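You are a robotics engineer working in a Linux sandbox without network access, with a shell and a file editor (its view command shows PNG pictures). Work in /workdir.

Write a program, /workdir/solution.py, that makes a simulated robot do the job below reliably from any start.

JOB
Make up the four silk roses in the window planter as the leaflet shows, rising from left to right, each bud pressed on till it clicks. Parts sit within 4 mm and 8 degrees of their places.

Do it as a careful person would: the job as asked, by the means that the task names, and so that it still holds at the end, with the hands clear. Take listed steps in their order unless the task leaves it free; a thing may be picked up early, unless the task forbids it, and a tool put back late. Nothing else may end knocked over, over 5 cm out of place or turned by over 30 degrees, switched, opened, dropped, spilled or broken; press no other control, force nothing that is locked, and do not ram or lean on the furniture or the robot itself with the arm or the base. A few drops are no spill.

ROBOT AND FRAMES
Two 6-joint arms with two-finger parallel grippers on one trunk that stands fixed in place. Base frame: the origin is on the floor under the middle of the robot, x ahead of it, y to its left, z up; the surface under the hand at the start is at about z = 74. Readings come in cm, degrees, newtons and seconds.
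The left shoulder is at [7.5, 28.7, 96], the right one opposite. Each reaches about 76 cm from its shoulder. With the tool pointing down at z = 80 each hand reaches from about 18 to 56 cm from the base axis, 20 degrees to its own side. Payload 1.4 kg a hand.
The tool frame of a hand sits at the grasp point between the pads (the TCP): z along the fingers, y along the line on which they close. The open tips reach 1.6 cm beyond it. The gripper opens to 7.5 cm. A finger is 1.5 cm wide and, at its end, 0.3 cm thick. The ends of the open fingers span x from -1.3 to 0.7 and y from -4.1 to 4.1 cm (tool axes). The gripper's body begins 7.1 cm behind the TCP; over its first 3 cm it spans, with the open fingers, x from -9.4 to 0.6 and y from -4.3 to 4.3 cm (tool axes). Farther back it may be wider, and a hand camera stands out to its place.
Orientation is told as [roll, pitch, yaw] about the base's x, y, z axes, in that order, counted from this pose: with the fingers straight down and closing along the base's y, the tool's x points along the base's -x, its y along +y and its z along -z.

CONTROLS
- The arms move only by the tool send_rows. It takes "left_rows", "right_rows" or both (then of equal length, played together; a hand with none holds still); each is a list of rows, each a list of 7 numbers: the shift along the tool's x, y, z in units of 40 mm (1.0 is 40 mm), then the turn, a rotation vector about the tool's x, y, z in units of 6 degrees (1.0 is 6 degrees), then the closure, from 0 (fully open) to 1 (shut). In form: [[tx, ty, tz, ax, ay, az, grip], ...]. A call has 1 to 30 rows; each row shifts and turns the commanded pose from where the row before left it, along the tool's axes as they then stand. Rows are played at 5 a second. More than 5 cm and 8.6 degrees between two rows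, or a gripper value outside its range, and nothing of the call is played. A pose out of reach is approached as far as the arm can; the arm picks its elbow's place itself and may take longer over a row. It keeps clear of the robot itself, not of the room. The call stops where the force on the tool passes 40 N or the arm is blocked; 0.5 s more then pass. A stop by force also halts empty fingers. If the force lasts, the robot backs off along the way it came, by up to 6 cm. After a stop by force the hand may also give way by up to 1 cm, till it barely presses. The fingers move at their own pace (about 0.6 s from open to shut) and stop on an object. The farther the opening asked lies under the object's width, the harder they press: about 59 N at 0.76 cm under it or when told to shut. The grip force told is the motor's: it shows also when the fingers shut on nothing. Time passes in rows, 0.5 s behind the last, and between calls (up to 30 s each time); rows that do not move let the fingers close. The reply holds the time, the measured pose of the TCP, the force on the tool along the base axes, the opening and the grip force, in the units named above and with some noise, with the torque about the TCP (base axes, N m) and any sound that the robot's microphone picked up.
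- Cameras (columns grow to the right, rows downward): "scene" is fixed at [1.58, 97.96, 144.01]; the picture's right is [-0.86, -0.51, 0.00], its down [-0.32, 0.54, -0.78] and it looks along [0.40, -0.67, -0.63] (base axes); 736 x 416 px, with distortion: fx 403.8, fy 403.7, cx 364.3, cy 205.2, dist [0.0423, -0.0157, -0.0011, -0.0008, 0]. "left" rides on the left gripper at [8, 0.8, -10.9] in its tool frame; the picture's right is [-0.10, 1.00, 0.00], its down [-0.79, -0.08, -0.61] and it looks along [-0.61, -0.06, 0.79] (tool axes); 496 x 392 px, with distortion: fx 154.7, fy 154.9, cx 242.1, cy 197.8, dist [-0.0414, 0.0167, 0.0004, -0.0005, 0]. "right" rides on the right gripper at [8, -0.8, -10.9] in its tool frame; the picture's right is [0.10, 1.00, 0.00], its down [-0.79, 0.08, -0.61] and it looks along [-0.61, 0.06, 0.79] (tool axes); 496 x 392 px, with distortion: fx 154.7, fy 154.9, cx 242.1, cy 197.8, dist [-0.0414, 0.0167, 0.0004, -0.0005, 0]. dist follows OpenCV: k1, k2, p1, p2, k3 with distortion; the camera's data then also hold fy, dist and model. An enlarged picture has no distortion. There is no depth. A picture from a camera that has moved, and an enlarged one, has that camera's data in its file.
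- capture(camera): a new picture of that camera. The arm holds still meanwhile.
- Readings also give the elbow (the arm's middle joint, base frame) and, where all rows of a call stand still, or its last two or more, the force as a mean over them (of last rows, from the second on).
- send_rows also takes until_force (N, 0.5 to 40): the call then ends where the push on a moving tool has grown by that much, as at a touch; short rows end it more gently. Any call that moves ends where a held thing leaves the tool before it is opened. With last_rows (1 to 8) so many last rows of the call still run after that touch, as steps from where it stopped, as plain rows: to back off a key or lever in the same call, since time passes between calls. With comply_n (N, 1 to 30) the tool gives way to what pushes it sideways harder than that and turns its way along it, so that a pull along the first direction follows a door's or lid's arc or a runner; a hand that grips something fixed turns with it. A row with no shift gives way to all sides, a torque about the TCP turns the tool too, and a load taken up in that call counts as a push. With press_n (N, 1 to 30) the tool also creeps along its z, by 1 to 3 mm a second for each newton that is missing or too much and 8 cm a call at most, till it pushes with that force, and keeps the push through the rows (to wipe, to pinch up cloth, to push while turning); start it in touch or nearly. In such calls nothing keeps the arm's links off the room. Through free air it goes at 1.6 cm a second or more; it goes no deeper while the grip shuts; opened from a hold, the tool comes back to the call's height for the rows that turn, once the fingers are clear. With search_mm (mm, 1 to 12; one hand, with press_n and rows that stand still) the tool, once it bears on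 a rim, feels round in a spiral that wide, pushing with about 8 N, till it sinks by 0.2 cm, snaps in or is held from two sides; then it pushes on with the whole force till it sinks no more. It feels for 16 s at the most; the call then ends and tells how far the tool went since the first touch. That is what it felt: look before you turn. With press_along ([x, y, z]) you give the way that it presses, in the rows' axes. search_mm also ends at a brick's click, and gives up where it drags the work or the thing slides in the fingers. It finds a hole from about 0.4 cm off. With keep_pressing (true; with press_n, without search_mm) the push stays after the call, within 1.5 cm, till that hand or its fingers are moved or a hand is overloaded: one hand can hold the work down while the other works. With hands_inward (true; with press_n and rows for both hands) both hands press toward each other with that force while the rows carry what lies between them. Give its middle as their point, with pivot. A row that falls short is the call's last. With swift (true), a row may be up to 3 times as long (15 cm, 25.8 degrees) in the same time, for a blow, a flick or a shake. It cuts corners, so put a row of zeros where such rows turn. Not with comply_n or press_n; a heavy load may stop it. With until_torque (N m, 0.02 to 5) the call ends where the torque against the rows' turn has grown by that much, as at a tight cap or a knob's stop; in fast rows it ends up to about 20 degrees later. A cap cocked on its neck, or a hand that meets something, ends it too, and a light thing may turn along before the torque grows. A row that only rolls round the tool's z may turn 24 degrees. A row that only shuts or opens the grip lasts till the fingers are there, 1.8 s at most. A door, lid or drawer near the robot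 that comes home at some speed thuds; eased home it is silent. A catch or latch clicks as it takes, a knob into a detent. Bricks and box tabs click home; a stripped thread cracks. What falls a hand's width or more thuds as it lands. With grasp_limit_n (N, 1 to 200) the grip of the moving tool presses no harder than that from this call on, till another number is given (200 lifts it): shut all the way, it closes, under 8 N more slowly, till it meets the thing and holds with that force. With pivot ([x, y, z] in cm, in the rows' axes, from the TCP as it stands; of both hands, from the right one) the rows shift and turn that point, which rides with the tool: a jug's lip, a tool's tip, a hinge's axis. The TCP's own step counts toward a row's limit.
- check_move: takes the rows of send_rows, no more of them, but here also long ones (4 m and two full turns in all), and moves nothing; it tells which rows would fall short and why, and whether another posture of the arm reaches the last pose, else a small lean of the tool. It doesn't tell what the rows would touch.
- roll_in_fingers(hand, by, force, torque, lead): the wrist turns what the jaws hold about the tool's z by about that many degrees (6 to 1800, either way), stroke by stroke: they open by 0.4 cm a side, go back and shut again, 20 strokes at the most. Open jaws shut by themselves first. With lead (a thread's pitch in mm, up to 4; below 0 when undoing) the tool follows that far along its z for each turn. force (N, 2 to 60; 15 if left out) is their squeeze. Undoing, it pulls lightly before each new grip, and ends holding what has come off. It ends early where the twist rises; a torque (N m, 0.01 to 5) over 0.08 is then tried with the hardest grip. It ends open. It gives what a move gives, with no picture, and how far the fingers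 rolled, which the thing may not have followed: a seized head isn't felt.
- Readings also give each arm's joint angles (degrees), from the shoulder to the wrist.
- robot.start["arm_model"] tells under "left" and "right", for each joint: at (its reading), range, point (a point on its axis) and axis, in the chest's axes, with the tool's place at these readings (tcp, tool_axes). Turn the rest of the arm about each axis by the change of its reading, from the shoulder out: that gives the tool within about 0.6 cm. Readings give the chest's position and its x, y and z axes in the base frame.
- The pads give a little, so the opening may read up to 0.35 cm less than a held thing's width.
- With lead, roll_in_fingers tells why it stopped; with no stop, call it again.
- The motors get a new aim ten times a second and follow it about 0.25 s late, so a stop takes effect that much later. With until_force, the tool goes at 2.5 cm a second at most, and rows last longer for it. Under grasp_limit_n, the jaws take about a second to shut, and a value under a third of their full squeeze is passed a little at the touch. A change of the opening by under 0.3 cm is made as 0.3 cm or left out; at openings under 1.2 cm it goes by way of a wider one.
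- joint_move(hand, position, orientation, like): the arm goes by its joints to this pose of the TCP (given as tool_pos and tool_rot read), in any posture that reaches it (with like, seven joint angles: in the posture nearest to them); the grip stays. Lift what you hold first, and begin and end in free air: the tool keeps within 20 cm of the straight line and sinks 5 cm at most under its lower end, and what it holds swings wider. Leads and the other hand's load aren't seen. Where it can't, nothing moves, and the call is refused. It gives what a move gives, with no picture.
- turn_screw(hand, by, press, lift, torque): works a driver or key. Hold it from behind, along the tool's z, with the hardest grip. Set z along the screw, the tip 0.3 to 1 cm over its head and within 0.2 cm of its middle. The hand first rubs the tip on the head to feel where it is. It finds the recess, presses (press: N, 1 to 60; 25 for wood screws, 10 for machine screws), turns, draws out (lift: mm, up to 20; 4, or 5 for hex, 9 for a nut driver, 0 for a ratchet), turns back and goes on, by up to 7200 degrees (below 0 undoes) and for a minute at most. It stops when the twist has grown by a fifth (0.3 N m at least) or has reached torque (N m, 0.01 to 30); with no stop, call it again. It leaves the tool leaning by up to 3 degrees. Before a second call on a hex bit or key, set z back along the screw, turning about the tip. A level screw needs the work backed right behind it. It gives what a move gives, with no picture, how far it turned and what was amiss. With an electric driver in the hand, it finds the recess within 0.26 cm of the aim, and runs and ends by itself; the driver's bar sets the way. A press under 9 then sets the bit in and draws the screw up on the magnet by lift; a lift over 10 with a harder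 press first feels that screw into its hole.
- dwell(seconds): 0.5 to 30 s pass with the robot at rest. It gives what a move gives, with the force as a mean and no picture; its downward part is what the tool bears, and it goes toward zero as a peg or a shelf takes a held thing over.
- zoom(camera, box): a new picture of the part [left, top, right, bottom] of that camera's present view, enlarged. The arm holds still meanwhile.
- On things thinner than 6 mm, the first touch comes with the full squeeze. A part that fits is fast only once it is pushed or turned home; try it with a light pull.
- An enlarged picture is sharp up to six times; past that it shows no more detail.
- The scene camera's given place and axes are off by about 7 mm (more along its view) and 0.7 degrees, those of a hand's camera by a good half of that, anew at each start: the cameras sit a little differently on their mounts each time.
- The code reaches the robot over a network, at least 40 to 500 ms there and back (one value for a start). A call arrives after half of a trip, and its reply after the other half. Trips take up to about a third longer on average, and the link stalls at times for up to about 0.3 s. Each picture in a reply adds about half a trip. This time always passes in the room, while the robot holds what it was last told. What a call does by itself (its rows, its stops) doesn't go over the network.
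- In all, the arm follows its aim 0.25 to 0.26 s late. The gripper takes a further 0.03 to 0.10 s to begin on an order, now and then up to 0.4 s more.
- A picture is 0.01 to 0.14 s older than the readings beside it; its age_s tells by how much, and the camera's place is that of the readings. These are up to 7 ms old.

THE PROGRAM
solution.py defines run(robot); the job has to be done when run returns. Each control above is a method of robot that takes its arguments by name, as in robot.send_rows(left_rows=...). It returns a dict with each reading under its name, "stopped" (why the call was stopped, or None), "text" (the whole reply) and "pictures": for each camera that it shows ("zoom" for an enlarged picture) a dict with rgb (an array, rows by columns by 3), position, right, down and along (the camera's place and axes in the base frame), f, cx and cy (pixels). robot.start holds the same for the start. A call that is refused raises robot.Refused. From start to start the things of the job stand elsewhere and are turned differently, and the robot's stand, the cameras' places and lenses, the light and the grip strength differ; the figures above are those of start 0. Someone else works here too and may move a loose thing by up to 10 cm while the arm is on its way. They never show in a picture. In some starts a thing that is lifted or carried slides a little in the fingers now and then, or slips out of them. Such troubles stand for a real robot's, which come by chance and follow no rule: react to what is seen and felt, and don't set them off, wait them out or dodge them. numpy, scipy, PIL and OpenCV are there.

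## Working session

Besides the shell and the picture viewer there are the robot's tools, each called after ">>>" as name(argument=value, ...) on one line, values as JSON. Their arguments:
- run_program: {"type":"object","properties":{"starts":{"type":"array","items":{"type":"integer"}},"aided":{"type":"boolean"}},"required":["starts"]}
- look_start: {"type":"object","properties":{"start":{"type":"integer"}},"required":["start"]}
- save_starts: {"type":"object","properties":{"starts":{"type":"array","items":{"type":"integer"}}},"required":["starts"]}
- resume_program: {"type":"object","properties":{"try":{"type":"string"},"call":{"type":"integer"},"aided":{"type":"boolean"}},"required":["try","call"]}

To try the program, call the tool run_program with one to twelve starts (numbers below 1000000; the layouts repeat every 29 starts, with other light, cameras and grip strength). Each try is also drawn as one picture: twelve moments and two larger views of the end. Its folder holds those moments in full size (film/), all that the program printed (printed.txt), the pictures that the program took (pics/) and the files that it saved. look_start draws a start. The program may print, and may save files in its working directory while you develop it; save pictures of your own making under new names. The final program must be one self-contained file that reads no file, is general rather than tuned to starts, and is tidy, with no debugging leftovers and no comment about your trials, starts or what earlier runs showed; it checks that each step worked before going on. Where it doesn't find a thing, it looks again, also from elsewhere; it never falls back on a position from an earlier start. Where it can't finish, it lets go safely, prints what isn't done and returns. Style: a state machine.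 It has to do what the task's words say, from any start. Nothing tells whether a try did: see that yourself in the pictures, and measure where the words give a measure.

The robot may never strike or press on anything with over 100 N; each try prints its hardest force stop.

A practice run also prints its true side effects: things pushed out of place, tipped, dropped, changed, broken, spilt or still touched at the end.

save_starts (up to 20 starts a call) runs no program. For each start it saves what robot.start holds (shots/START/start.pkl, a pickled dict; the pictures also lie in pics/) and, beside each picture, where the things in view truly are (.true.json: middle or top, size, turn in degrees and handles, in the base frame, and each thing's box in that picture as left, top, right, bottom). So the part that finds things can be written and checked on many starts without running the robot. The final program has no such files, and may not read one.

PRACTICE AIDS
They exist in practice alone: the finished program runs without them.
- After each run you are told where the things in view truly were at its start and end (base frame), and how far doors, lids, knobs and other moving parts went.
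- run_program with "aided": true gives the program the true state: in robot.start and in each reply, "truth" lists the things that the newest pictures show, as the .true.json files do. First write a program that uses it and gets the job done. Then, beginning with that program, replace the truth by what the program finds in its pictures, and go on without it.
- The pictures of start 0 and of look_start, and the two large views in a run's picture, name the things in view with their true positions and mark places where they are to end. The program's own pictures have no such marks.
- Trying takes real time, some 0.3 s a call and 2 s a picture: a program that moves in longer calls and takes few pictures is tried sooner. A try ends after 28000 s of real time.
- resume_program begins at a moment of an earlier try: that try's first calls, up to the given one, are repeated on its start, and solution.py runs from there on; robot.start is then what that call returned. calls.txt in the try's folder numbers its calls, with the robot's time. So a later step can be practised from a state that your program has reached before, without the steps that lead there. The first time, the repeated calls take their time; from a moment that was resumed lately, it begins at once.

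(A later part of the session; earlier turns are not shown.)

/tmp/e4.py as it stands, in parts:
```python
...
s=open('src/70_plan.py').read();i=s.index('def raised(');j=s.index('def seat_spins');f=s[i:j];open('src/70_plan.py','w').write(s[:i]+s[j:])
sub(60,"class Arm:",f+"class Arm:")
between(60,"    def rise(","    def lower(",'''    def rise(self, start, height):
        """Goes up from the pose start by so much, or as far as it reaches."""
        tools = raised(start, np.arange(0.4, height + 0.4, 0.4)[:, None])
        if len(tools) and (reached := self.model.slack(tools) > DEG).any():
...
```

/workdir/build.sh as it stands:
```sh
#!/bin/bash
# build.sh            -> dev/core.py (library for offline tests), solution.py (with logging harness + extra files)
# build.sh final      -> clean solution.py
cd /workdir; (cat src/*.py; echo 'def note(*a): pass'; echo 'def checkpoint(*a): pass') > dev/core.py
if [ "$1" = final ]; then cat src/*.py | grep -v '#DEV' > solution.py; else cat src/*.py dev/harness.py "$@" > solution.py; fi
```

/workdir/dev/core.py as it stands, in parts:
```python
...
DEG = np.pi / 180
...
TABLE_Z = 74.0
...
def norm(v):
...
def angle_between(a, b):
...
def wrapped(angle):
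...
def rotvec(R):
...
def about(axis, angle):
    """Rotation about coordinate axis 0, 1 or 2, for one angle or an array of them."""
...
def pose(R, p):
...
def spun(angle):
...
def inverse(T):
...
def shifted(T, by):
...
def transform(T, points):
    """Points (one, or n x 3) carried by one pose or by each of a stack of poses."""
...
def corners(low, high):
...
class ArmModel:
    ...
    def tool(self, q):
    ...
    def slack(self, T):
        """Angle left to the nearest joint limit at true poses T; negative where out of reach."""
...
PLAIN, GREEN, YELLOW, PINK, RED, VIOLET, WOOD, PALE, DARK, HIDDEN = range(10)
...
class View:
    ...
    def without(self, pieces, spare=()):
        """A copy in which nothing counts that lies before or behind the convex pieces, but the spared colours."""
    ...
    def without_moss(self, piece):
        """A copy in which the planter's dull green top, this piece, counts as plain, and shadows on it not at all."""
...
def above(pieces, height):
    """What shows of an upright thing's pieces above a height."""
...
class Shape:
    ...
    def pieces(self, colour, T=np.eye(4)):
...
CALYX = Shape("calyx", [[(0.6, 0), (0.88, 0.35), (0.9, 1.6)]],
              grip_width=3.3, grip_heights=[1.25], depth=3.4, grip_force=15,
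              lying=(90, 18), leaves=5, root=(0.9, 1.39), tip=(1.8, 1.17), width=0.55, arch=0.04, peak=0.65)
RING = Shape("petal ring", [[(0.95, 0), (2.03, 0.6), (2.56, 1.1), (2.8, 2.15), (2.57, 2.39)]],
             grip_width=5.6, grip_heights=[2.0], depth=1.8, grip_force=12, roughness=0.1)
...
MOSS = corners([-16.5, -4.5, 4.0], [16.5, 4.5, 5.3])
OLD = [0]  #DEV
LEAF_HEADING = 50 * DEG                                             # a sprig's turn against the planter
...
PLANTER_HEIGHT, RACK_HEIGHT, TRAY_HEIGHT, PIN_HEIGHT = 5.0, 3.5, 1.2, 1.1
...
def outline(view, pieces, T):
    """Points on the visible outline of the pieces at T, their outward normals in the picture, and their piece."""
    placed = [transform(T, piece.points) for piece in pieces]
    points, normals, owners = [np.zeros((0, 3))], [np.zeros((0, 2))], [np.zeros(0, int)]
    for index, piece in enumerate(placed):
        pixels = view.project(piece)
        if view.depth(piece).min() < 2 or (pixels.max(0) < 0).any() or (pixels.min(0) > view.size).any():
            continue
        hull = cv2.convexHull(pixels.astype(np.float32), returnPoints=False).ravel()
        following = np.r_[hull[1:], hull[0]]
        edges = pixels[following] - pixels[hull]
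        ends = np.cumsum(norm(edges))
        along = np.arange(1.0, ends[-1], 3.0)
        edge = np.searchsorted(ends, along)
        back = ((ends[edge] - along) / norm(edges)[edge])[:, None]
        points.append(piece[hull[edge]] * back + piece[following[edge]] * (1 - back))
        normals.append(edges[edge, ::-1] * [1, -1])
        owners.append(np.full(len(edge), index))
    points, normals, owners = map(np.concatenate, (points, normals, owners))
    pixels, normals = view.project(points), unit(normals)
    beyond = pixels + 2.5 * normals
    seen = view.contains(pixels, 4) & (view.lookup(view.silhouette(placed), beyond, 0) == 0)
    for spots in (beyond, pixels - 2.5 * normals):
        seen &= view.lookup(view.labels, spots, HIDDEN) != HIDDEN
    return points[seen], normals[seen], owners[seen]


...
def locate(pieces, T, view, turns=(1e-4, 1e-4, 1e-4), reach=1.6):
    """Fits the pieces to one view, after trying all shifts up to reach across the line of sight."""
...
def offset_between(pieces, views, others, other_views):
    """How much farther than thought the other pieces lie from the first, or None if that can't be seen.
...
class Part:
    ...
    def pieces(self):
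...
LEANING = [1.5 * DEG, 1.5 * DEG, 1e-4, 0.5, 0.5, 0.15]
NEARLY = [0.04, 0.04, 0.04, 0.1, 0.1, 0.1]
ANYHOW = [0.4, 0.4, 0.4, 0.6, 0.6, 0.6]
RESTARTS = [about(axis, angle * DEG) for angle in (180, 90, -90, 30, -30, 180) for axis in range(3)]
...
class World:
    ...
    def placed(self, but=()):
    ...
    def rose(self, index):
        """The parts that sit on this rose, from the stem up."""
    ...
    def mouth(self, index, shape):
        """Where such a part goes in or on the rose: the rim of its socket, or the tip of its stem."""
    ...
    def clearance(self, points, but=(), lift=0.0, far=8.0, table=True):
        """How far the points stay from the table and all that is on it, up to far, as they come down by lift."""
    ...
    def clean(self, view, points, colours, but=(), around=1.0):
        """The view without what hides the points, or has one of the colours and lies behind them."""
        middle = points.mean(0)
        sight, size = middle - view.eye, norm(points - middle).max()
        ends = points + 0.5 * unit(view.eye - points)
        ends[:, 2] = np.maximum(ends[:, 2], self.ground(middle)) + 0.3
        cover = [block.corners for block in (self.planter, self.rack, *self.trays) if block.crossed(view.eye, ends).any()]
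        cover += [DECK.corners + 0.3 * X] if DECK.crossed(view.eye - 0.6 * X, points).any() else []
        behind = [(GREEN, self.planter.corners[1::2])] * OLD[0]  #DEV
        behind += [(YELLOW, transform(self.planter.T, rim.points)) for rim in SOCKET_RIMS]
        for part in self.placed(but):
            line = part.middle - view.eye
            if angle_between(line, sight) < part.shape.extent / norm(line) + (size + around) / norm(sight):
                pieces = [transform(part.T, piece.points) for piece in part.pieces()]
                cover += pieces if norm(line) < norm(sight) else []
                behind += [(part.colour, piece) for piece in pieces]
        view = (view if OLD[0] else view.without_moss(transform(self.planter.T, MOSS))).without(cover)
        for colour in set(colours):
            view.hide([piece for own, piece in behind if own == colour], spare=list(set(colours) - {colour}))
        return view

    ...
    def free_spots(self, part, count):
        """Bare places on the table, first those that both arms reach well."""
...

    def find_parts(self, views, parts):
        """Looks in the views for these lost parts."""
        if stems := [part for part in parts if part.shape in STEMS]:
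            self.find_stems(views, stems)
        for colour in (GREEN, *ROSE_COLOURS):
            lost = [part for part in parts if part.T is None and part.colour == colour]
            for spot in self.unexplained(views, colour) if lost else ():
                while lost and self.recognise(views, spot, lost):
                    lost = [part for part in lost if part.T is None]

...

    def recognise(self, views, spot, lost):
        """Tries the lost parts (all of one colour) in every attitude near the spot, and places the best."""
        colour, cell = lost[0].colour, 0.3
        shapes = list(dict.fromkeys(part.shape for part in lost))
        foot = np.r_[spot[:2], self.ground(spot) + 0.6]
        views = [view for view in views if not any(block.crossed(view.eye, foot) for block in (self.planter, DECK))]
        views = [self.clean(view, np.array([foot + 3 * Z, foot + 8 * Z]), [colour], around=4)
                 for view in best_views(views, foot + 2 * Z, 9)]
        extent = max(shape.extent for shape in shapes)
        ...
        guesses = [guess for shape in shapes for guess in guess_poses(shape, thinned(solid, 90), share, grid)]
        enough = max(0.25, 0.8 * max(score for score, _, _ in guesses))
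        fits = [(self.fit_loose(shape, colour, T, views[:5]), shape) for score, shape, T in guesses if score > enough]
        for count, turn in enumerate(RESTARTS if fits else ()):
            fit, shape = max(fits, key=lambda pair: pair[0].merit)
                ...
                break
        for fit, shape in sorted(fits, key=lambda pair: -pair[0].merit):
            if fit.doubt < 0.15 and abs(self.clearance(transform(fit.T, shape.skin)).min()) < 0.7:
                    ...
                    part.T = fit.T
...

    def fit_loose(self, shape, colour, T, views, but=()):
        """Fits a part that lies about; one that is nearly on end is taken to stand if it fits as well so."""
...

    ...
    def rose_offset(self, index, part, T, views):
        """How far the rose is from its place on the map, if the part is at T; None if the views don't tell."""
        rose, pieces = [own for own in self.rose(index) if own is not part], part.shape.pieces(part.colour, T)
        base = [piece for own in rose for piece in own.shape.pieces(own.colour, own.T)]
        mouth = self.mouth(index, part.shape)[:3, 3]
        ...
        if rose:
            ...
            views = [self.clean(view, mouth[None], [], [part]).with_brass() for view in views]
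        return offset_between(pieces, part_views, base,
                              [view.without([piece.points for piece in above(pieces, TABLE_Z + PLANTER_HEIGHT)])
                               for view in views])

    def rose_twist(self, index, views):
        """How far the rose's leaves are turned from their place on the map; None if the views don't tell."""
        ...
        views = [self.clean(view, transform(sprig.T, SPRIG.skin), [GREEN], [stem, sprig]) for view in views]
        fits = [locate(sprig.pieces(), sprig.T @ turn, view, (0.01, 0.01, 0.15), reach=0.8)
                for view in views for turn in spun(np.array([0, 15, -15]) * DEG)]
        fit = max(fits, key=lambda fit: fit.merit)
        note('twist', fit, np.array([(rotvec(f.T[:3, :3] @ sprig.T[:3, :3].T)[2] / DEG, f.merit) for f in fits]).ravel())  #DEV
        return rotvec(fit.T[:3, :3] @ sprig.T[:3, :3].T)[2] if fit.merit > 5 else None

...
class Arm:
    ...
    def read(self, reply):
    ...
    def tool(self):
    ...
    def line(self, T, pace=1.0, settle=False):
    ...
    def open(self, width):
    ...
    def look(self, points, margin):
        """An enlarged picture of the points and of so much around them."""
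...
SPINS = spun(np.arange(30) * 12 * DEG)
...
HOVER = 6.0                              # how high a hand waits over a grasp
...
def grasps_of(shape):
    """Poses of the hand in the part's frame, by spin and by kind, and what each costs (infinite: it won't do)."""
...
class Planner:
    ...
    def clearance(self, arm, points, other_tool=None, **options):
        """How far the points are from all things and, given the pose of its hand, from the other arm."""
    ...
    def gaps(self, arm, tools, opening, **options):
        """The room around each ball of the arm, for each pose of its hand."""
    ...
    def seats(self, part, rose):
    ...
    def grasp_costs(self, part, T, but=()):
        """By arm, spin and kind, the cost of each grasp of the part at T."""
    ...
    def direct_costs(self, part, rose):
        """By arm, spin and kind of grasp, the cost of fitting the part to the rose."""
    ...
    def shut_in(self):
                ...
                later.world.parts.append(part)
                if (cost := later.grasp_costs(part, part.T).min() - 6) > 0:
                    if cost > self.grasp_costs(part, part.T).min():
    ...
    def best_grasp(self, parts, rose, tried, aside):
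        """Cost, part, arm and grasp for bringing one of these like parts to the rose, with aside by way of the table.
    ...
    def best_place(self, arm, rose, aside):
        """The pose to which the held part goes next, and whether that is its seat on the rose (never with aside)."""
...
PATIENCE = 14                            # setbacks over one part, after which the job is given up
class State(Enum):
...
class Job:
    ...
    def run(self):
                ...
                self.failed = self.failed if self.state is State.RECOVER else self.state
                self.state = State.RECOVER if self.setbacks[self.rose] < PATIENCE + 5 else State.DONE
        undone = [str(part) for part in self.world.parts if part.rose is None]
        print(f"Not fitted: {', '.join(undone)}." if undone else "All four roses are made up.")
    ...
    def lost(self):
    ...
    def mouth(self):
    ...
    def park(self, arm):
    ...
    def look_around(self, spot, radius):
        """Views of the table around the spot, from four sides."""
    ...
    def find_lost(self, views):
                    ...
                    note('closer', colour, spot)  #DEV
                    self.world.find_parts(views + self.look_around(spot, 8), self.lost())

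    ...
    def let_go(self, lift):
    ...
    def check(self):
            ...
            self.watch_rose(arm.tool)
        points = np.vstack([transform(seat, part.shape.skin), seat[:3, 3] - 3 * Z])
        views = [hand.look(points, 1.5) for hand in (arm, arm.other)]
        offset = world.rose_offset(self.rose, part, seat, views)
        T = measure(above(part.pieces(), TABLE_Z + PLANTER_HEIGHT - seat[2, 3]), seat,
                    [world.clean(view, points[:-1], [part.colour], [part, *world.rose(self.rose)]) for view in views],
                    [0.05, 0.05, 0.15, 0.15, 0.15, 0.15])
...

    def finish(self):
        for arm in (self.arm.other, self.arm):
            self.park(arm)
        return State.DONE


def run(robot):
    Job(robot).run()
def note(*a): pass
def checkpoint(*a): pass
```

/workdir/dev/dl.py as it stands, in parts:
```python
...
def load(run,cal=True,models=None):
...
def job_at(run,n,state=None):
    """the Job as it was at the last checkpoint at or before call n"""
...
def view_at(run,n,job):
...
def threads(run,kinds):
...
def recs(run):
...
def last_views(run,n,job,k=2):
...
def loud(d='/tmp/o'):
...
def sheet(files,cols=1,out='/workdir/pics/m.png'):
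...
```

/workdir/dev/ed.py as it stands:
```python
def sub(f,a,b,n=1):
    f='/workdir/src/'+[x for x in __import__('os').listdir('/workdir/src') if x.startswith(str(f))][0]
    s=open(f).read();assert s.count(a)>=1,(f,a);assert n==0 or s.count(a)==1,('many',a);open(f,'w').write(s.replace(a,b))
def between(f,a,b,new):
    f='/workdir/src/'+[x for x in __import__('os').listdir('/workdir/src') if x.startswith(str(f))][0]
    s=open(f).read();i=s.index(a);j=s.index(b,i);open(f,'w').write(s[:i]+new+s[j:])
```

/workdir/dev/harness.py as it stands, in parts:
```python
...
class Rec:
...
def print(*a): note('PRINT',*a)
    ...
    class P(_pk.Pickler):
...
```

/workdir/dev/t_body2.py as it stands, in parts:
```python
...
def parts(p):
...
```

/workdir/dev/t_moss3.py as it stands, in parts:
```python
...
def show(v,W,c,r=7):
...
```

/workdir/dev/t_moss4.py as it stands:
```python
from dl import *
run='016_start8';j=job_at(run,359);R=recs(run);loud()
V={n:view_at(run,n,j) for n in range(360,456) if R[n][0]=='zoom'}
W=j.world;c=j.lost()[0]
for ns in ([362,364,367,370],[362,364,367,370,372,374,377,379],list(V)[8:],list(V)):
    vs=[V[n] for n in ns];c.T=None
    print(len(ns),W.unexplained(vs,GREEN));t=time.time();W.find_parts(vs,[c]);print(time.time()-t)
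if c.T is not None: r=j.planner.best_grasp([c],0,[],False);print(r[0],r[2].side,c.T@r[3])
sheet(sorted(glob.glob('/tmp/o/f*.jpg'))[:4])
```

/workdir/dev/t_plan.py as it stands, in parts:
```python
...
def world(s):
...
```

```bash
cd /workdir && python - <<'E'
import sys;sys.path.insert(0,'dev')
from ed import *
between(50,'''        for fit, shape in sorted(fits, key=lambda pair: -pair[0].merit):''','''    def fit_loose''','''        fits and note('best', *[(s.name, f, transform(f.T, s.middle), self.clearance(transform(f.T, s.skin)).min()) for f, s in [max(fits, key=lambda pair: pair[0].merit)]][0])  #DEV
        fits = [(fit, shape) for fit, shape in fits if fit.agreement > least and fit.doubt < 0.15
                and (fit.found > 0.6 * fit.sought).sum() > 1
                and abs(self.clearance(transform(fit.T, shape.skin)).min()) < 0.7]
        if fits:
            fit, shape = max(fits, key=lambda pair: pair[0].merit)
            part = next(part for part in lost if part.shape is shape)
            part.T = fit.T
            note('found', part, part.middle, angle_between(part.T[:3, 2], Z) / DEG, fit)  #DEV
        return bool(fits)

''')
sub(50,'''NEARLY = [0.04, 0.04, 0.04, 0.1, 0.1, 0.1]
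''','')
sub(50,'''    def find_parts(self, views, parts):
        """Looks in the views for these lost parts."""''','''    def find_parts(self, views, parts, least=0.6):
        """Looks in the views for these lost parts, of whose outline at least this share has to show."""''')
sub(50,'self.recognise(views, spot, lost):','self.recognise(views, spot, lost, least):')
sub(50,'def recognise(self, views, spot, lost):','def recognise(self, views, spot, lost, least):')
sub(80,'self.look_around(spot, 8), self.lost())','self.look_around(spot, 8), self.lost(), least=0.45)')
sub(25,'''        hull = cv2.convexHull(pixels.astype(np.float32), returnPoints=False).ravel()
''','''        hull = cv2.convexHull(pixels.astype(np.float32), returnPoints=False).ravel()
        if min(cv2.minAreaRect(pixels[hull].astype(np.float32))[1]) < THIN[0] and pieces[index].roughness > 0.05:
            continue
''')
sub(25,'OLD = [0]  #DEV','OLD = [0];THIN = [3]  #DEV')
E
./build.sh; cd dev; rm -f /tmp/o/*; python t_moss4.py | cut -c1-170 | head -50; ls; cat t_buds.py
```

```text
4 [array([42.35, 32.45, 81.  ])]
best calyx <0.64 5.8/7.1 3.0/3.7 1.5/3.9 1.2/2.8 d0.04 #1> [42.5  32.16 79.93] -0.18
found calyx [42.5  32.16 79.93] 51.57 <0.64 5.8/7.1 3.0/3.7 1.5/3.9 1.2/2.8 d0.04 #1>
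2.398672103881836
8 [array([42.35, 32.45, 81.  ]), array([70.35, 14.6 , 81.  ])]
best calyx <0.64 5.8/7.1 3.0/3.7 1.5/3.9 1.2/2.8 d0.04 #2> [42.5  32.16 79.93] -0.18
found calyx [42.5  32.16 79.93] 51.57 <0.64 5.8/7.1 3.0/3.7 1.5/3.9 1.2/2.8 d0.04 #2>
2.0860211849212646
46 [array([42.7, 32.1, 81. ])]
best calyx <0.62 0.4/1.1 0.9/1.9 1.9/2.4 1.9/2.3 0.0/0.0 d0.07 #3> [42.64 32.28 79.91] -1.00
2.6642355918884277
54 [array([42.7, 32.1, 81. ])]
best calyx <0.47 0.0/0.0 4.1/10.8 1.5/2.2 2.3/3.4 1.9/4.0 d0.03 #4> [42.55 32.19 79.93] -0.92
2.772052764892578
cal
cal_006_start0.pkl
cal_006_start11.pkl
cal_006_start7.pkl
cal_try.py
calls.py
col.py
core.py
data.pkl
dl.py
ed.py
exp1.py
exp2.py
exp3.py
exp4.py
exp5.py
exp_check.py
fake.py
fitk.py
harness.py
kin.py
log.pkl
m1.py
m2.py
pick_survey.py
rec.pkl
rec.py
sfm.py
sfm_005_start0.pkl
sfm_005_start5.pkl
sfm_005_start8.pkl
sfmpts_005_start0.pkl
sfmpts_005_start5.pkl
sfmpts_005_start8.pkl
shapefit.py
st_thread.py
t0.py
t1.py
t2.py
t_body.py
t_body2.py
t_body3.py
t_body4.py
t_buds.py
t_cal.py
t_col.py
t_cost.py
t_cov.py
t_cov2.py
t_db.py
t_db2.py
t_ext.py
t_fin.py
t_k.py
t_lev.py
t_lm.py
t_map.py
t_moss.py
t_moss2.py
t_moss3.py
t_moss4.py
t_oor.py
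t_pl.py
t_plan.py
t_plan2.py
t_prob.py
t_smoke.py
t_tip.py
t_tray.py
t_why.py
t_yaw.py
from dl import *
import os
ims=[]
for run in sys.argv[1:]:
    f=open(f'../runs/{run}/states.pkl','rb');pickle.load(f);n=pickle.load(f)[0];job=job_at(run,n,'CHOOSE');w=job.world
    R=recs(run);views=[view_at(run,k,job) for k in range(n+1) if R[k][0]=='zoom']
    P=[p for p in w.parts if p.shape is BUD];old=[angle_between(p.T[:3,2],Z)/DEG for p in P]
    for p in P: p.T=None
    import core;log=[];core.note=lambda *a:log.append(a)
    t=time.time();w.find_parts(views,P)
    print(run,f'{time.time()-t:.0f}s',[f'{o:.0f}->{a[3]:.0f} {a[4].agreement:.2f} z{a[2][2]:.1f}' for o,a in zip(old,log)])
```

```bash
cd /workdir/dev && cat > t_reg.py <<'E'
from dl import *
import core
for run in sys.argv[1:]:
    f=open(f'../runs/{run}/states.pkl','rb');pickle.load(f);n=pickle.load(f)[0];job=job_at(run,n,'CHOOSE');w=job.world
    R=recs(run);views=[view_at(run,k,job) for k in range(n+1) if R[k][0]=='zoom']
    old=[(p.shape,p.colour,p.T) for p in w.parts if p.T is not None]
    for p in w.parts: p.T=None
    log=[];core.note=lambda *a:log.append(a)
    t=time.time();w.find_parts(views,list(w.parts));out=[]
    for s,c,T in old:
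        c=[p for p in w.placed() if p.shape is s and p.colour==c and norm(p.middle-transform(T,s.middle))<2]
        if not c: out.append(f'MISSING {s.name} {transform(T,s.middle)}');continue
        d=norm(c[0].middle-transform(T,s.middle));a=angle_between(c[0].T[:3,2],T[:3,2])/DEG
        sp=abs(wrapped(rotvec(c[0].T[:3,:3].T@T[:3,:3])[2]*s.leaves))/max(s.leaves,1)/DEG
        if d>0.2 or a>6 or sp>8: out.append(f'{s.name} d{d:.2f} a{a:.0f} spin{sp:.0f}')
    print(run,f'{time.time()-t:.0f}s',len(old),len(w.placed()),'calyx agr',[round(a[4].agreement,2) for a in log if a[0]=='found' and a[1].shape is CALYX],out,flush=True)
E
cat > t_reg2.py <<'E'
from dl import *
import core
core.note=lambda *a:None
for run in sys.argv[1:]:
    L=open(f'../runs/{run}/log.txt').read().split('\n');S=[(l.split()[1],int(l.split()[3])) for l in L if l.startswith('==')]
    D=[];out=[]
    for (s,n),(s2,n2) in zip(S,S[1:]):
        if s not in('AIM','CHECK'): continue
        j=job_at(run,n2,s2) if s=='AIM' else job_at(run,n,s);V=last_views(run,n2,j);w=j.world;part=j.part
        if len(V)<2: continue
        T=pose(j.target[:3,:3],j.planner.seats(part,j.rose)[0,:3,3]) if s=='CHECK' else V[0].tool@j.arm.hold
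        r=[]
        for o in (1,0):
            core.OLD[0]=o;core.THIN[0]=3*(1-o);r.append(w.rose_offset(j.rose,part,T,V))
        if r[0] is None or r[1] is None: out.append(f'  {s} {n2} {part} {r}')
        else:
            D.append(r[1]-r[0])
            if norm(D[-1][:2])>0.05 or abs(D[-1][2])>0.15: out.append(f'  {s} {n2} {part} {r}')
    print(run,len(D),np.std(D,0).round(3));print('\n'.join(out),flush=True)
E
export OMP_NUM_THREADS=1 OPENBLAS_NUM_THREADS=1
(python t_reg.py 016_start{2,3,8,11,17,22,23,24,25,26,27,28} 014_start{0,1,4,6} > /tmp/reg.txt 2>&1 &) ; python t_reg2.py 016_start{2,3,8,11,23,24,26,28} > /tmp/reg2.txt 2>&1; sleep 100; cat /tmp/reg.txt /tmp/reg2.txt | sed 's/np.float64//g;s/array//g'
```

```text
016_start2 18s 20 20 calyx agr [(0.86), (0.83), (0.81), (0.76)] ['calyx d0.03 a8 spin2']
016_start3 23s 20 20 calyx agr [(0.77), (0.73), (0.71), (0.7)] []
016_start8 17s 20 20 calyx agr [(0.86), (0.81), (0.84), (0.69)] []
016_start11 22s 20 20 calyx agr [(0.85), (0.75), (0.75), (0.79)] []
016_start17 18s 20 20 calyx agr [(0.85), (0.82), (0.77), (0.8)] []
016_start22 17s 20 20 calyx agr [(0.82), (0.82), (0.84), (0.85)] []
016_start23 23s 20 20 calyx agr [(0.68), (0.77), (0.8), (0.82)] []
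016_start24 18s 20 20 calyx agr [(0.87), (0.83), (0.89), (0.86)] []
016_start2 40 [0.01 0.01 0.03]
  CHECK 297 leaf sprig [None, ([-0.02,  0.06, -0.38])]
  CHECK 336 leaf sprig [None, ([-0.03,  0.03, -0.3 ])]
  AIM 358 calyx [None, None]
  CHECK 562 yellow petal ring [([ 0.06, -0.  ,  0.06]), ([0.06, 0.05, 0.02])]
016_start3 22 [0.   0.01 0.03]
  AIM 310 leaf sprig [None, None]
016_start8 21 [0.01 0.01 0.06]
  AIM 188 tallest stem [([ 0.2 , -0.07, -0.16]), ([ 0.21, -0.07, -0.34])]
  CHECK 198 tallest stem [([0.07, 0.03, 0.19]), ([0.06, 0.04, 0.01])]
  CHECK 348 calyx [None, None]
  CHECK 352 calyx [None, None]
  CHECK 356 calyx [None, None]
  CHECK 1022 calyx [([ 0.01,  0.03, -0.38]), None]
016_start11 43 [0.01 0.01 0.09]
  AIM 194 tallest stem [([ 0.18, -0.14,  0.38]), ([ 0.19, -0.16, -0.16])]
  CHECK 266 leaf sprig [([-0.03,  0.01, -0.09]), ([-0.01,  0.01, -0.26])]
016_start23 40 [0.01 0.   0.05]
  CHECK 405 leaf sprig [([-0.02,  0.04, -0.11]), ([-0.04,  0.03, -0.36])]
  CHECK 614 calyx [None, ([-0.  ,  0.04, -0.02])]
016_start24 40 [0.01 0.01 0.05]
  CHECK 114 short stem [None, None]
  CHECK 150 middle stem [([-0.02,  0.01,  0.17]), None]
  CHECK 180 tall stem [([-0.17, -0.04,  0.3 ]), ([-0.15, -0.05,  0.07])]
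  AIM 201 tallest stem [([ 0.14,  0.1 , -0.04]), ([ 0.14,  0.1 , -0.27])]
  CHECK 269 leaf sprig [None, None]
  CHECK 275 leaf sprig [None, None]
016_start26 39 [0.01 0.01 0.04]
  AIM 316 leaf sprig [None, ([-0.07, -0.21,  0.09])]
  AIM 328 leaf sprig [None, ([-0.04, -0.11,  0.07])]
  CHECK 354 leaf sprig [([-0.  , -0.03,  0.09]), ([ 0.01, -0.1 ,  0.  ])]
  CHECK 844 yellow bud [None, None]
016_start28 22 [0.01 0.01 0.06]
  AIM 160 tall stem [([-0.05,  0.21, -0.05]), ([-0.06,  0.21,  0.12])]
  AIM 396 calyx [None, ([-0.07, -0.01, -0.12])]
```

```bash
cd /workdir/dev && cat > t_one.py <<'E'
from dl import *
import os
os.system('rm -f /tmp/o/*');loud()
for a in sys.argv[1:]:
    run,n2=a.split(':');n2=int(n2)
    L=open(f'/workdir/runs/{run}/log.txt').read().split('\n');S=[(l.split()[1],int(l.split()[3])) for l in L if l.startswith('==')]
    (s,n),(s2,_)=next((p,q) for p,q in zip(S,S[1:]) if q[1]==n2 and p[0] in('AIM','CHECK'))
    j=job_at(run,n2,s2) if s=='AIM' else job_at(run,n,s);V=last_views(run,n2,j);w=j.world;part=j.part
    T=pose(j.target[:3,:3],j.planner.seats(part,j.rose)[0,:3,3]) if s=='CHECK' else V[0].tool@j.arm.hold
    print(a,s,part);print(w.rose_offset(j.rose,part,T,V))
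sheet(sorted(glob.glob('/tmp/o/f*.jpg'),key=lambda f:int(f[8:-4]))[:24],6)
E
python t_one.py 016_start2:297 016_start2:358 016_start24:114 016_start24:150 016_start24:269 016_start3:310 | cut -c1-150;  cat /tmp/reg.txt | sed 's/np.float64//g;s/array//g' | tail -8
```

```text
016_start2:297 CHECK leaf sprig
 pair <0.97 18.6/18.6 d0.13 #1> <0.64 3.2/4.5 d0.15 #2> [ 0.04 -0.01  0.07] [-0.19  0.11 -0.15] sight [ 13.03  -3.93 -15.92]
 pair <0.94 9.3/9.4 d0.14 #3> <0.47 1.1/1.8 d0.15 #4> [-0.34  0.03 -0.03] [-0.39 -0.08 -0.24] sight [  5.09  24.78 -16.45]
 offset [-0.02  0.06 -0.38] res 0.03
[-0.02  0.06 -0.38]
016_start2:358 AIM calyx
 pair <0.95 10.3/10.3 d0.12 #5> <0.95 11.1/11.1 d0.13 #6> [-0.09  0.02 -0.02] [-0.1   0.13  0.09] sight [ 11.6    6.95 -15.31]
 pair <0.05 0.1/1.2 d0.15 #7> <0.96 18.1/18.3 d0.14 #8> [-0.17 -0.06 -0.01] [-0.4  -0.02  0.29] sight [-10.96  27.98 -14.18]
None
016_start24:114 CHECK short stem
 pair <0.58 10.5/17.6 d0.14 #9> <0.88 3.9/3.9 d0.14 #10> [-0.08  0.06  0.03] [-0.07  0.12  0.06] sight [ 10.99   7.72 -13.63]
 pair <0.67 20.4/30.0 d0.14 #11> <0.32 1.4/3.9 d0.15 #12> [0.16 0.02 0.12] [1.63 0.44 1.49] sight [ 0.23 27.39 -8.27]
None
016_start24:150 CHECK middle stem
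 pair <0.71 18.4/25.3 d0.14 #13> <0.88 3.8/3.9 d0.14 #14> [-0.14  0.09 -0.1 ] [-0.05  0.15  0.02] sight [ 12.46   5.37 -15.9 ]
 pair <0.23 2.5/10.1 d0.15 #15> <0.75 2.0/2.2 d0.15 #16> [-0.01  0.01  0.15] [-0.01  0.15  0.25] sight [  2.39  26.55 -13.16]
None
016_start24:269 CHECK leaf sprig
 pair <0.95 12.3/12.5 d0.13 #17> <0.85 2.7/2.7 d0.15 #18> [0.   0.06 0.05] [-0.01  0.09  0.06] sight [ 10.53   7.63 -13.96]
 pair <0.26 4.1/15.3 d0.15 #19> <0.55 7.4/13.0 d0.15 #20> [-1.28 -0.02  0.51] [-1.43 -0.7  -0.99] sight [ -6.    35.64 -15.42]
None
016_start3:310 AIM leaf sprig
 pair <0.93 19.5/20.4 d0.13 #21> <0.94 8.4/8.4 d0.15 #22> [-0.07 -0.01 -0.1 ] [ 0.05 -0.    0.09] sight [ 11.82  -7.2  -14.64]
 pair <0.93 7.3/7.4 d0.14 #23> <0.00 0.0/1.9 d0.15 #24> [-0.4   0.05 -0.02] [0. 0. 0.] sight [  1.93  23.5  -22.68]
None
016_start2 18s 20 20 calyx agr [(0.86), (0.83), (0.81), (0.76)] ['calyx d0.03 a8 spin2']
016_start3 23s 20 20 calyx agr [(0.77), (0.73), (0.71), (0.7)] []
016_start8 17s 20 20 calyx agr [(0.86), (0.81), (0.84), (0.69)] []
016_start11 22s 20 20 calyx agr [(0.85), (0.75), (0.75), (0.79)] []
016_start17 18s 20 20 calyx agr [(0.85), (0.82), (0.77), (0.8)] []
016_start22 17s 20 20 calyx agr [(0.82), (0.82), (0.84), (0.85)] []
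016_start23 23s 20 20 calyx agr [(0.68), (0.77), (0.8), (0.82)] []
016_start24 18s 20 20 calyx agr [(0.87), (0.83), (0.89), (0.86)] []
```

View /workdir/pics/m.png

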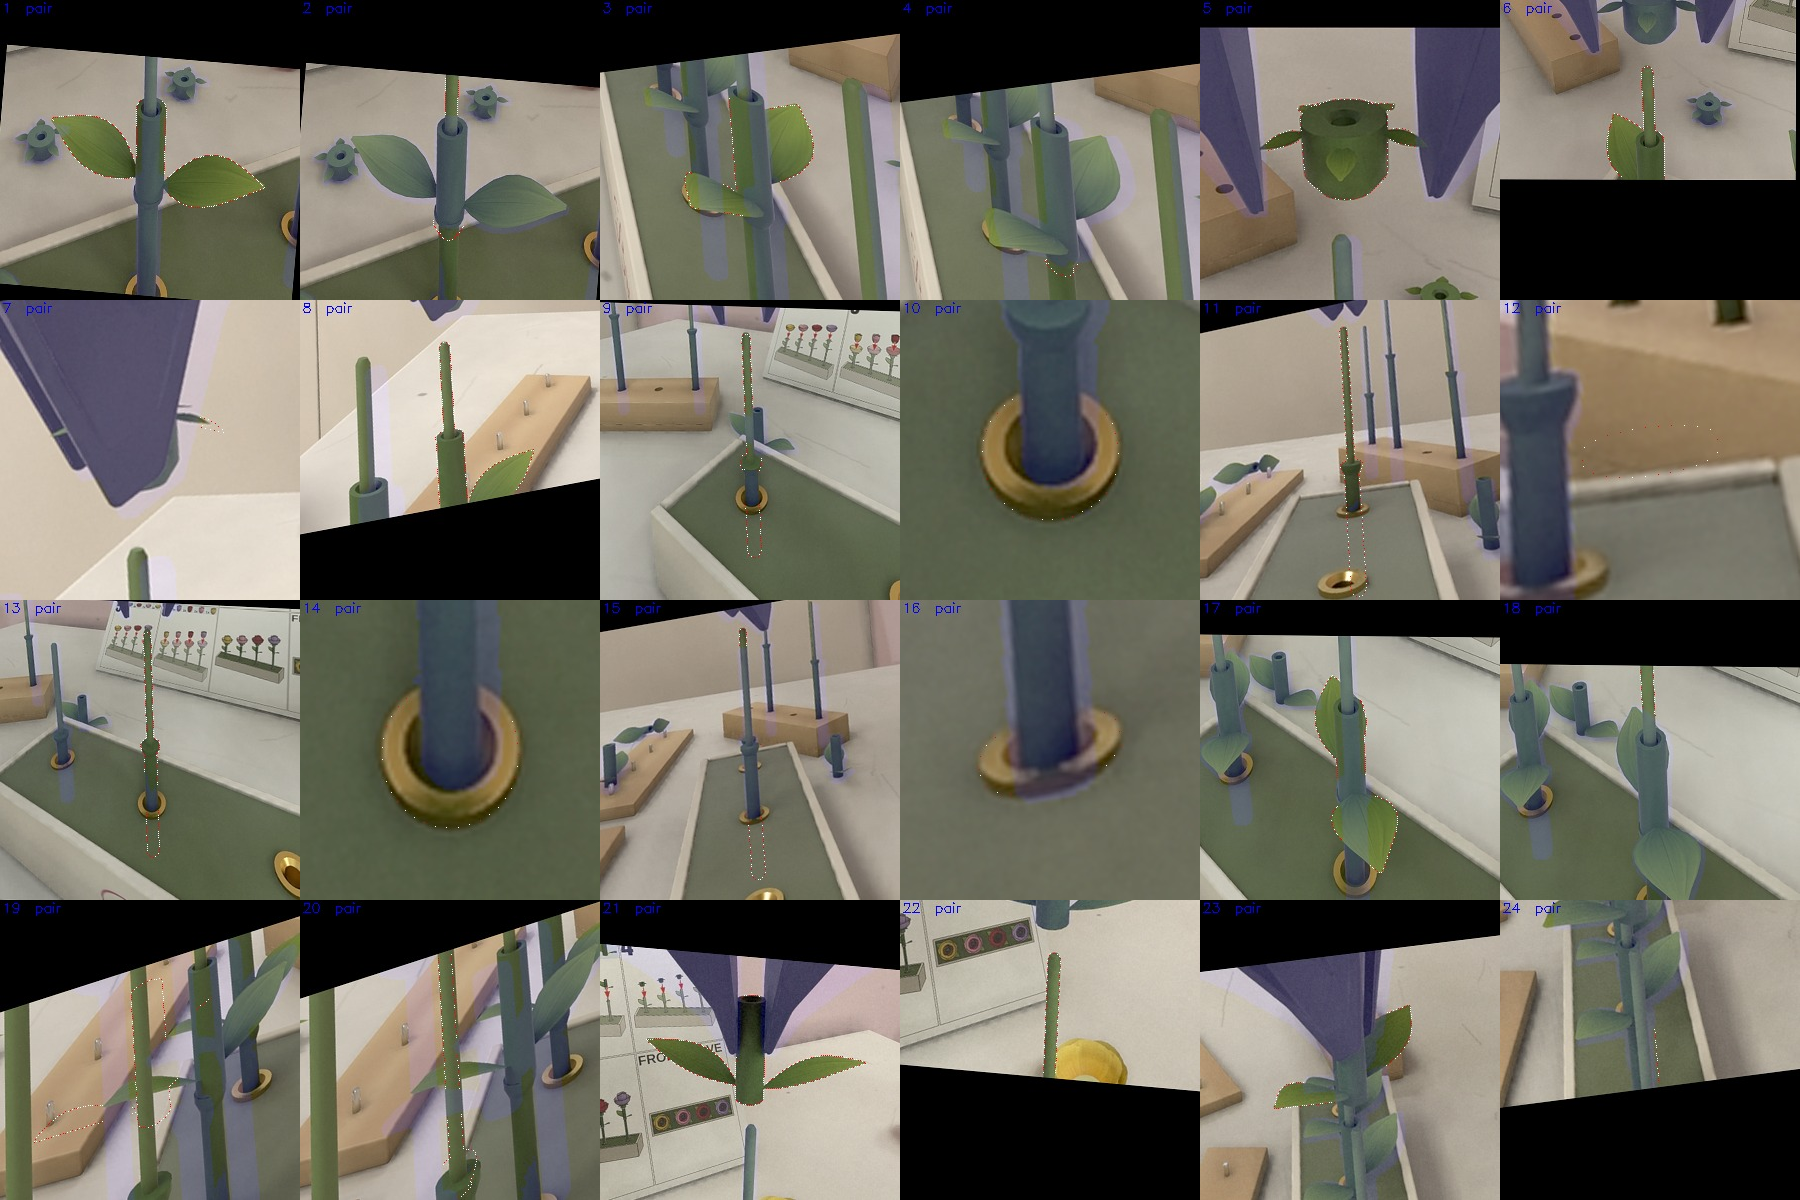

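```bash
cd /workdir && python - <<'E'
import sys;sys.path.insert(0,'dev')
from ed import *
sub(25,'OLD = [0];THIN = [3]  #DEV\n','')
sub(25,'''        if min(cv2.minAreaRect(pixels[hull].astype(np.float32))[1]) < THIN[0] and pieces[index].roughness > 0.05:
            continue
''','''        if min(cv2.minAreaRect(pixels[hull].astype(np.float32))[1]) < 3 and pieces[index].roughness > 0.05:
            continue                     # a blade hardly shows edge on
''')
sub(50,'''        behind = [(GREEN, self.planter.corners[1::2])] * OLD[0]  #DEV
        behind += [(YELLOW''','''        behind = [(YELLOW''')
sub(50,'''(view if OLD[0] else view.without_moss(transform(self.planter.T, MOSS))).without(cover)''','''view.without_moss(transform(self.planter.T, MOSS)).without(cover)''')
sub(50,'''        rose, pieces = [own for own in self.rose(index) if own is not part], part.shape.pieces(part.colour, T)
''','''        rose = [own for own in self.rose(index) if own is not part]
        pieces = above(part.shape.pieces(part.colour, T), TABLE_Z + PLANTER_HEIGHT)
''')
sub(50,'''        return offset_between(pieces, part_views, base,
                              [view.without([piece.points for piece in above(pieces, TABLE_Z + PLANTER_HEIGHT)])
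                               for view in views])''','''        views = [view.without([piece.points for piece in pieces]) for view in views]
        return offset_between(pieces, part_views, base, views)''')
sub(50,'''        fits = [locate(sprig.pieces(), sprig.T @ turn, view, (0.01, 0.01, 0.15), reach=0.8)
                for view in views for turn in spun(np.array([0, 15, -15]) * DEG)]
        fit = max(fits, key=lambda fit: fit.merit)
        note('twist', fit, np.array([(rotvec(f.T[:3, :3] @ sprig.T[:3, :3].T)[2] / DEG, f.merit) for f in fits]).ravel())  #DEV
''','''        trials = [[locate(sprig.pieces(), T, view, (0.01, 0.01, 0.15), reach=0.8) for view in views]
                  for T in sprig.T @ spun(np.arange(-80, 91, 10) * DEG)]
        fit = max(max(trials, key=lambda fits: sum(fit.merit for fit in fits)), key=lambda fit: fit.merit)
        note('twist', fit, rotvec(fit.T[:3, :3] @ sprig.T[:3, :3].T)[2] / DEG, np.array([sum(f.merit for f in fits) for fits in trials]).round())  #DEV
''')
sub(70,"later.grasp_costs(part, part.T).min() - 6)","later.grasp_costs(part, part.T).min() - 5)")
sub(80,'''        points = np.vstack([transform(seat, part.shape.skin), seat[:3, 3] - 3 * Z])
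        views = [hand.look(points, 1.5) for hand in (arm, arm.other)]
''','''        points = transform(seat, part.shape.skin)
        views = [hand.look(np.vstack([points, seat[:3, 3] - 3 * Z, self.mouth()]), 1.5) for hand in (arm, arm.other)]
''')
sub(80,"world.clean(view, points[:-1], [part.colour], [part, *world.rose(self.rose)])","world.clean(view, points, [part.colour], [part, *world.rose(self.rose)])")
sub(80,'''                self.state = State.RECOVER if self.setbacks[self.rose] < PATIENCE + 5 else State.DONE
''','''                excess = self.setbacks[self.rose] - PATIENCE
                self.state = State.RECOVER if excess < 5 else State.FINISH if excess < 8 else State.DONE
''')
sub(80,'''    def finish(self):
        for arm in (self.arm.other, self.arm):
            self.park(arm)
''','''    def finish(self):
        """Parks the arms. Anything still held is first brought as low as it goes, and let go there."""
        arm = self.arm
        if arm.part:
            tools = shifted(arm.tool, np.arange(0, -40, -0.5)[:, None] * Z)
            room = np.c_[self.planner.gaps(arm, tools, arm.opening), arm.model.slack(tools) / (6 * DEG),
                         self.world.clearance(transform(tools @ arm.hold, arm.part.shape.marrow))].min(1)
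            arm.line(tools[(room[1:] < 0.3).argmax()])
            self.let_go(HOVER)
        self.park(arm.other)
        self.park(arm)
''')
E
./build.sh; cd dev; cat > t_twist.py <<'E'
from dl import *
loud()
for run in sys.argv[1:]:
    L=open(f'/workdir/runs/{run}/log.txt').read().split('\n');S=[(l.split()[1],int(l.split()[3])) for l in L if l.startswith('==')]
    for s,n in S:
        if s=='STRAIGHTEN':
            j=job_at(run,n,s);V=[view_at(run,k,j) for k in (n+1,n+2)];t=time.time();j.world.rose_twist(j.rose,V)
print(time.time()-t)
E
python t_twist.py 016_start2 016_start11 016_start26 | cut -c1-200; cat > t_inv.py <<'E'
from dl import *
loud()
run='016_start2';n=threads(run,['calyx'])[0][0];j=job_at(run,n-20,'CHOOSE');w=j.world;P=j.planner
c=[p for p in w.parts if p.shape is CALYX][1]
for shape,h in ((CALYX,1.6),(RING,2.39)):
  c=[p for p in w.parts if p.shape is shape][1]
  for spot in w.free_spots(c,3):
    old=c.T;c.T=pose(about(0,np.pi),spot+h*Z)
    for k in range(4):
        cost,part,arm,g=P.best_grasp([c],1,[],False);arm.part=c;arm.hold=inverse(g);here=P.grasp_costs(c,c.T).min();c.T=None
        if cost==np.inf: print('inf');break
        T,final=P.best_place(arm,1,False);arm.part=None;print(shape.name,spot,k,arm.side,round(cost,1),round(here,1),T[:3,3],T[:3,2],final);c.T=T
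        if final: break
    c.T=old
run='016_start8';j=job_at(run,359);w=j.world;P=j.planner;c=j.lost()[0]
w.find_parts([view_at(run,n,j) for n in [362,364,367,370]],[c]);r=P.best_grasp([c],0,[],False);print(r[0],P.grasp_costs(c,c.T).min(),r[2].side,c.T@r[3])
E
python t_inv.py
```

```text
twist <0.94 17.7/18.4 d0.13 #1> -0.63 [ 0.  0.  0.  0.  0.  1.  3. 22. 23. 22.  1.  0.  0.  0.  0.  0.  0.  0.]
twist <0.96 17.6/17.8 d0.13 #2> 0.52 [ 0.  0.  0.  0.  0.  1.  2. 27. 27. 26.  1.  0.  0.  0.  0.  0.  0.  0.]
twist <0.96 17.9/18.3 d0.14 #3> -0.20 [ 0.  0.  0.  0.  0.  1.  2. 24. 25. 25.  3.  0.  0.  0.  0.  0.  0.  0.]
twist <0.91 16.9/18.0 d0.14 #4> -0.44 [ 0.  0.  0.  0.  0.  0.  1. 13. 20. 14.  1.  0.  0.  0.  0.  1.  0.  0.]
twist <0.92 18.1/19.3 d0.13 #5> -0.52 [ 0.  0.  0.  0.  0.  0.  1. 25. 25. 25.  1.  0.  0.  0.  0.  0.  0.  0.]
twist <0.95 21.0/21.7 d0.14 #6> -4.31 [ 0.  0.  0.  0.  0.  0. 11. 27. 27. 15.  0.  0.  0.  0.  0.  0.  0.  0.]
twist <0.93 20.7/21.6 d0.13 #7> 6.97 [ 0.  0.  0.  0.  0.  0.  2.  2. 28. 28.  6.  2.  1.  0.  0.  0.  0.  0.]
twist <0.94 20.5/21.4 d0.13 #8> 0.27 [ 0.  0.  0.  0.  0.  0.  1. 26. 27. 27. 11.  1.  0.  0.  0.  0.  0.  0.]
twist <0.92 17.8/18.8 d0.13 #9> 0.01 [ 0.  0.  0.  0.  0.  0.  2. 15. 15.  4.  1.  0.  0.  0.  0.  0.  0.  0.]
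twist <0.93 20.4/21.4 d0.13 #10> -1.54 [ 0.  0.  0.  0.  0.  0.  7. 22. 22.  8.  1.  1.  0.  0.  0.  0.  0.  0.]
twist <0.81 9.8/11.6 d0.13 #11> 0.35 [0. 0. 0. 0. 0. 0. 0. 2. 9. 8. 3. 1. 0. 0. 0. 0. 0. 0.]
twist <0.94 17.1/17.6 d0.13 #12> -0.48 [ 0.  0.  0.  0.  0.  0.  2. 22. 22. 18.  0.  0.  0.  0.  0.  0.  0.  0.]
0.6150345802307129
inf
inf
inf
inf
inf
inf
best calyx <0.64 5.8/7.1 3.0/3.7 1.5/3.9 1.2/2.8 d0.04 #1> [42.5  32.16 79.93] -0.18
found calyx [42.5  32.16 79.93] 51.57 <0.64 5.8/7.1 3.0/3.7 1.5/3.9 1.2/2.8 d0.04 #1>
20.1986942776008 9.54676690600395 left [[ 0.25 -0.96 -0.13 42.75]
 [-0.96 -0.26  0.08 32.03]
 [-0.11  0.11 -0.99 81.87]
 [ 0.    0.    0.    1.  ]]
```

```bash
cd /workdir/dev; cat > t_inv2.py <<'E'
from dl import *
loud()
run='016_start2';n=threads(run,['calyx'])[0][0];j=job_at(run,n-20,'CHOOSE');w=j.world;P=j.planner
A=np.arange(-180,180,9)
def show(t,c):
    c=c.min((0,1)).reshape(-1,40).min(0);print(t,{int(a):round(float(x),1) for a,x in zip(A,c) if x<1e9})
for shape,h in ((CALYX,1.6),(RING,2.39)):
  c=[p for p in w.parts if p.shape is shape][1]
  show('own',grasps_of(shape)[1][None]);show('direct',P.direct_costs(c,1))
  for spot in w.free_spots(c,3):
    show('inv',P.grasp_costs(c,pose(about(0,np.pi),spot+h*Z)))
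    L=[P.grasp_costs(c,pose(R, spot - R @ shape.middle * [1, 1, 0] - (shape.skin @ R[2]).min() * Z)) for R in SPINS[::3, :3, :3] @ shape.lying]
    show('lying',np.min(L,0))
E
python t_inv2.py
```

```text
own {-180: 0.0, -171: 0.0, -162: 0.0, -153: 0.0, -144: 0.0, -135: 0.0, -126: 0.0, -117: 0.0, -108: 0.0, -99: 0.0, -90: 0.0, -81: 0.0, -72: 0.0, -63: 0.0, -54: 0.0, -45: 0.0, -36: 0.0, -27: 0.0, -18: 0.0, -9: 0.0, 0: 0.0, 9: 0.0, 18: 0.0, 27: 0.0, 36: 0.0, 45: 0.0, 54: 0.0, 63: 0.0, 72: 0.0, 81: 0.0, 90: 0.0, 99: 0.0, 108: 0.0, 117: 0.0, 126: 0.0, 135: 0.0, 144: 0.0, 153: 0.0, 162: 0.0, 171: 0.0}
direct {-90: 8.7, -81: 6.2, -72: 4.1, -63: 2.5, -54: 1.4, -45: 0.6, -36: 0.2, -27: 0.2, -18: 0.7, -9: 1.6, 0: 3.0, 9: 6.3}
inv {-180: 24.1, -171: 25.2, -162: 28.1, -153: 38.7, 153: 27.1, 162: 25.3, 171: 24.2}
lying {-144: 2.6, -135: 0.2, -126: 0.2, -117: 0.2, -108: 0.2, -99: 0.3, -90: 0.3, -81: 0.3, -72: 0.4, -63: 1.7, -54: 9.3, 36: 2.6, 45: 0.2, 54: 0.2, 63: 0.2, 72: 0.2, 81: 0.3, 90: 0.3, 99: 0.3, 108: 0.4, 117: 0.5, 126: 10.3}
inv {-180: 24.1, -171: 25.2, -162: 28.3, -153: 38.7, 153: 31.2, 162: 36.1, 171: 24.2}
lying {-144: 3.9, -135: 0.3, -126: 0.3, -117: 0.2, -108: 0.2, -99: 0.3, -90: 0.3, -81: 0.3, -72: 0.3, -63: 0.3, -54: 8.6, 36: 3.5, 45: 0.4, 54: 0.3, 63: 0.2, 72: 0.2, 81: 0.3, 90: 0.3, 99: 0.3, 108: 0.3, 117: 0.3, 126: 8.5}
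inv {-180: 24.6, -171: 25.3, -162: 28.4, -153: 34.3, 153: 27.1, 162: 25.3, 171: 24.3}
lying {-144: 2.6, -135: 0.2, -126: 0.2, -117: 0.2, -108: 0.3, -99: 0.4, -90: 0.5, -81: 0.4, -72: 0.4, -63: 0.4, -54: 0.4, 36: 2.7, 45: 0.2, 54: 0.2, 63: 0.2, 72: 0.3, 81: 0.3, 90: 0.5, 99: 0.5, 108: 0.4, 117: 0.4, 126: 0.4}
own {-180: 0.0, -171: 0.0, -162: 0.0, -153: 0.0, -144: 0.0, -135: 0.0, -126: 0.0, -117: 0.0, -108: 0.0, -99: 0.0, -90: 0.0, -81: 0.0, -72: 0.0, -63: 0.0, -54: 0.0, -45: 0.0, -36: 0.0, -27: 0.0, -18: 0.0, -9: 0.0, 0: 0.0, 9: 0.0, 18: 0.0, 27: 0.0, 36: 0.0, 45: 0.0, 54: 0.0, 63: 0.0, 72: 0.0, 81: 0.0, 90: 0.0, 99: 0.0, 108: 0.0, 117: 0.0, 126: 0.0, 135: 0.0, 144: 0.0, 153: 0.0, 162: 0.0, 171: 0.0}
direct {-90: 8.7, -81: 6.2, -72: 4.1, -63: 2.5, -54: 1.4, -45: 0.6, -36: 0.2, -27: 0.2, -18: 0.7, -9: 1.7, 0: 3.1, 9: 6.3}
inv {-180: 20.4, -171: 21.4, -162: 23.8, -153: 30.0, 153: 23.2, 162: 21.6, 171: 20.6}
lying {-144: 0.2, -135: 0.1, -126: 0.1, -117: 0.1, -108: 0.1, -99: 0.2, -90: 0.3, -81: 0.3, -72: 0.4, -63: 0.3, -54: 3.6, 36: 0.3, 45: 0.1, 54: 0.1, 63: 0.1, 72: 0.1, 81: 0.2, 90: 0.3, 99: 0.3, 108: 0.4, 117: 0.4, 126: 1.8}
inv {-180: 20.4, -171: 21.4, -162: 23.9, -153: 29.2, 153: 23.3, 162: 21.6, 171: 20.6}
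lying {-144: 0.2, -135: 0.2, -126: 0.2, -117: 0.1, -108: 0.1, -99: 0.2, -90: 0.2, -81: 0.3, -72: 0.5, -63: 0.7, -54: 0.8, -45: 4.1, 36: 0.3, 45: 0.2, 54: 0.2, 63: 0.1, 72: 0.2, 81: 0.2, 90: 0.2, 99: 0.3, 108: 0.4, 117: 0.6, 126: 0.9, 135: 5.8}
inv {-180: 20.5, -171: 21.3, -162: 24.7, -153: 33.3, 153: 29.2, 171: 21.8}
lying {-144: 2.9, -135: 1.4, -126: 1.0, -117: 2.5, -108: 0.7, -99: 0.3, -90: 0.3, -81: 0.3, -72: 0.2, -63: 0.3, -54: 0.3, 36: 4.4, 45: 0.6, 54: 0.2, 63: 0.9, 72: 1.8, 81: 1.9, 90: 2.0, 99: 0.6, 108: 0.3, 117: 0.6, 126: 2.9}
```

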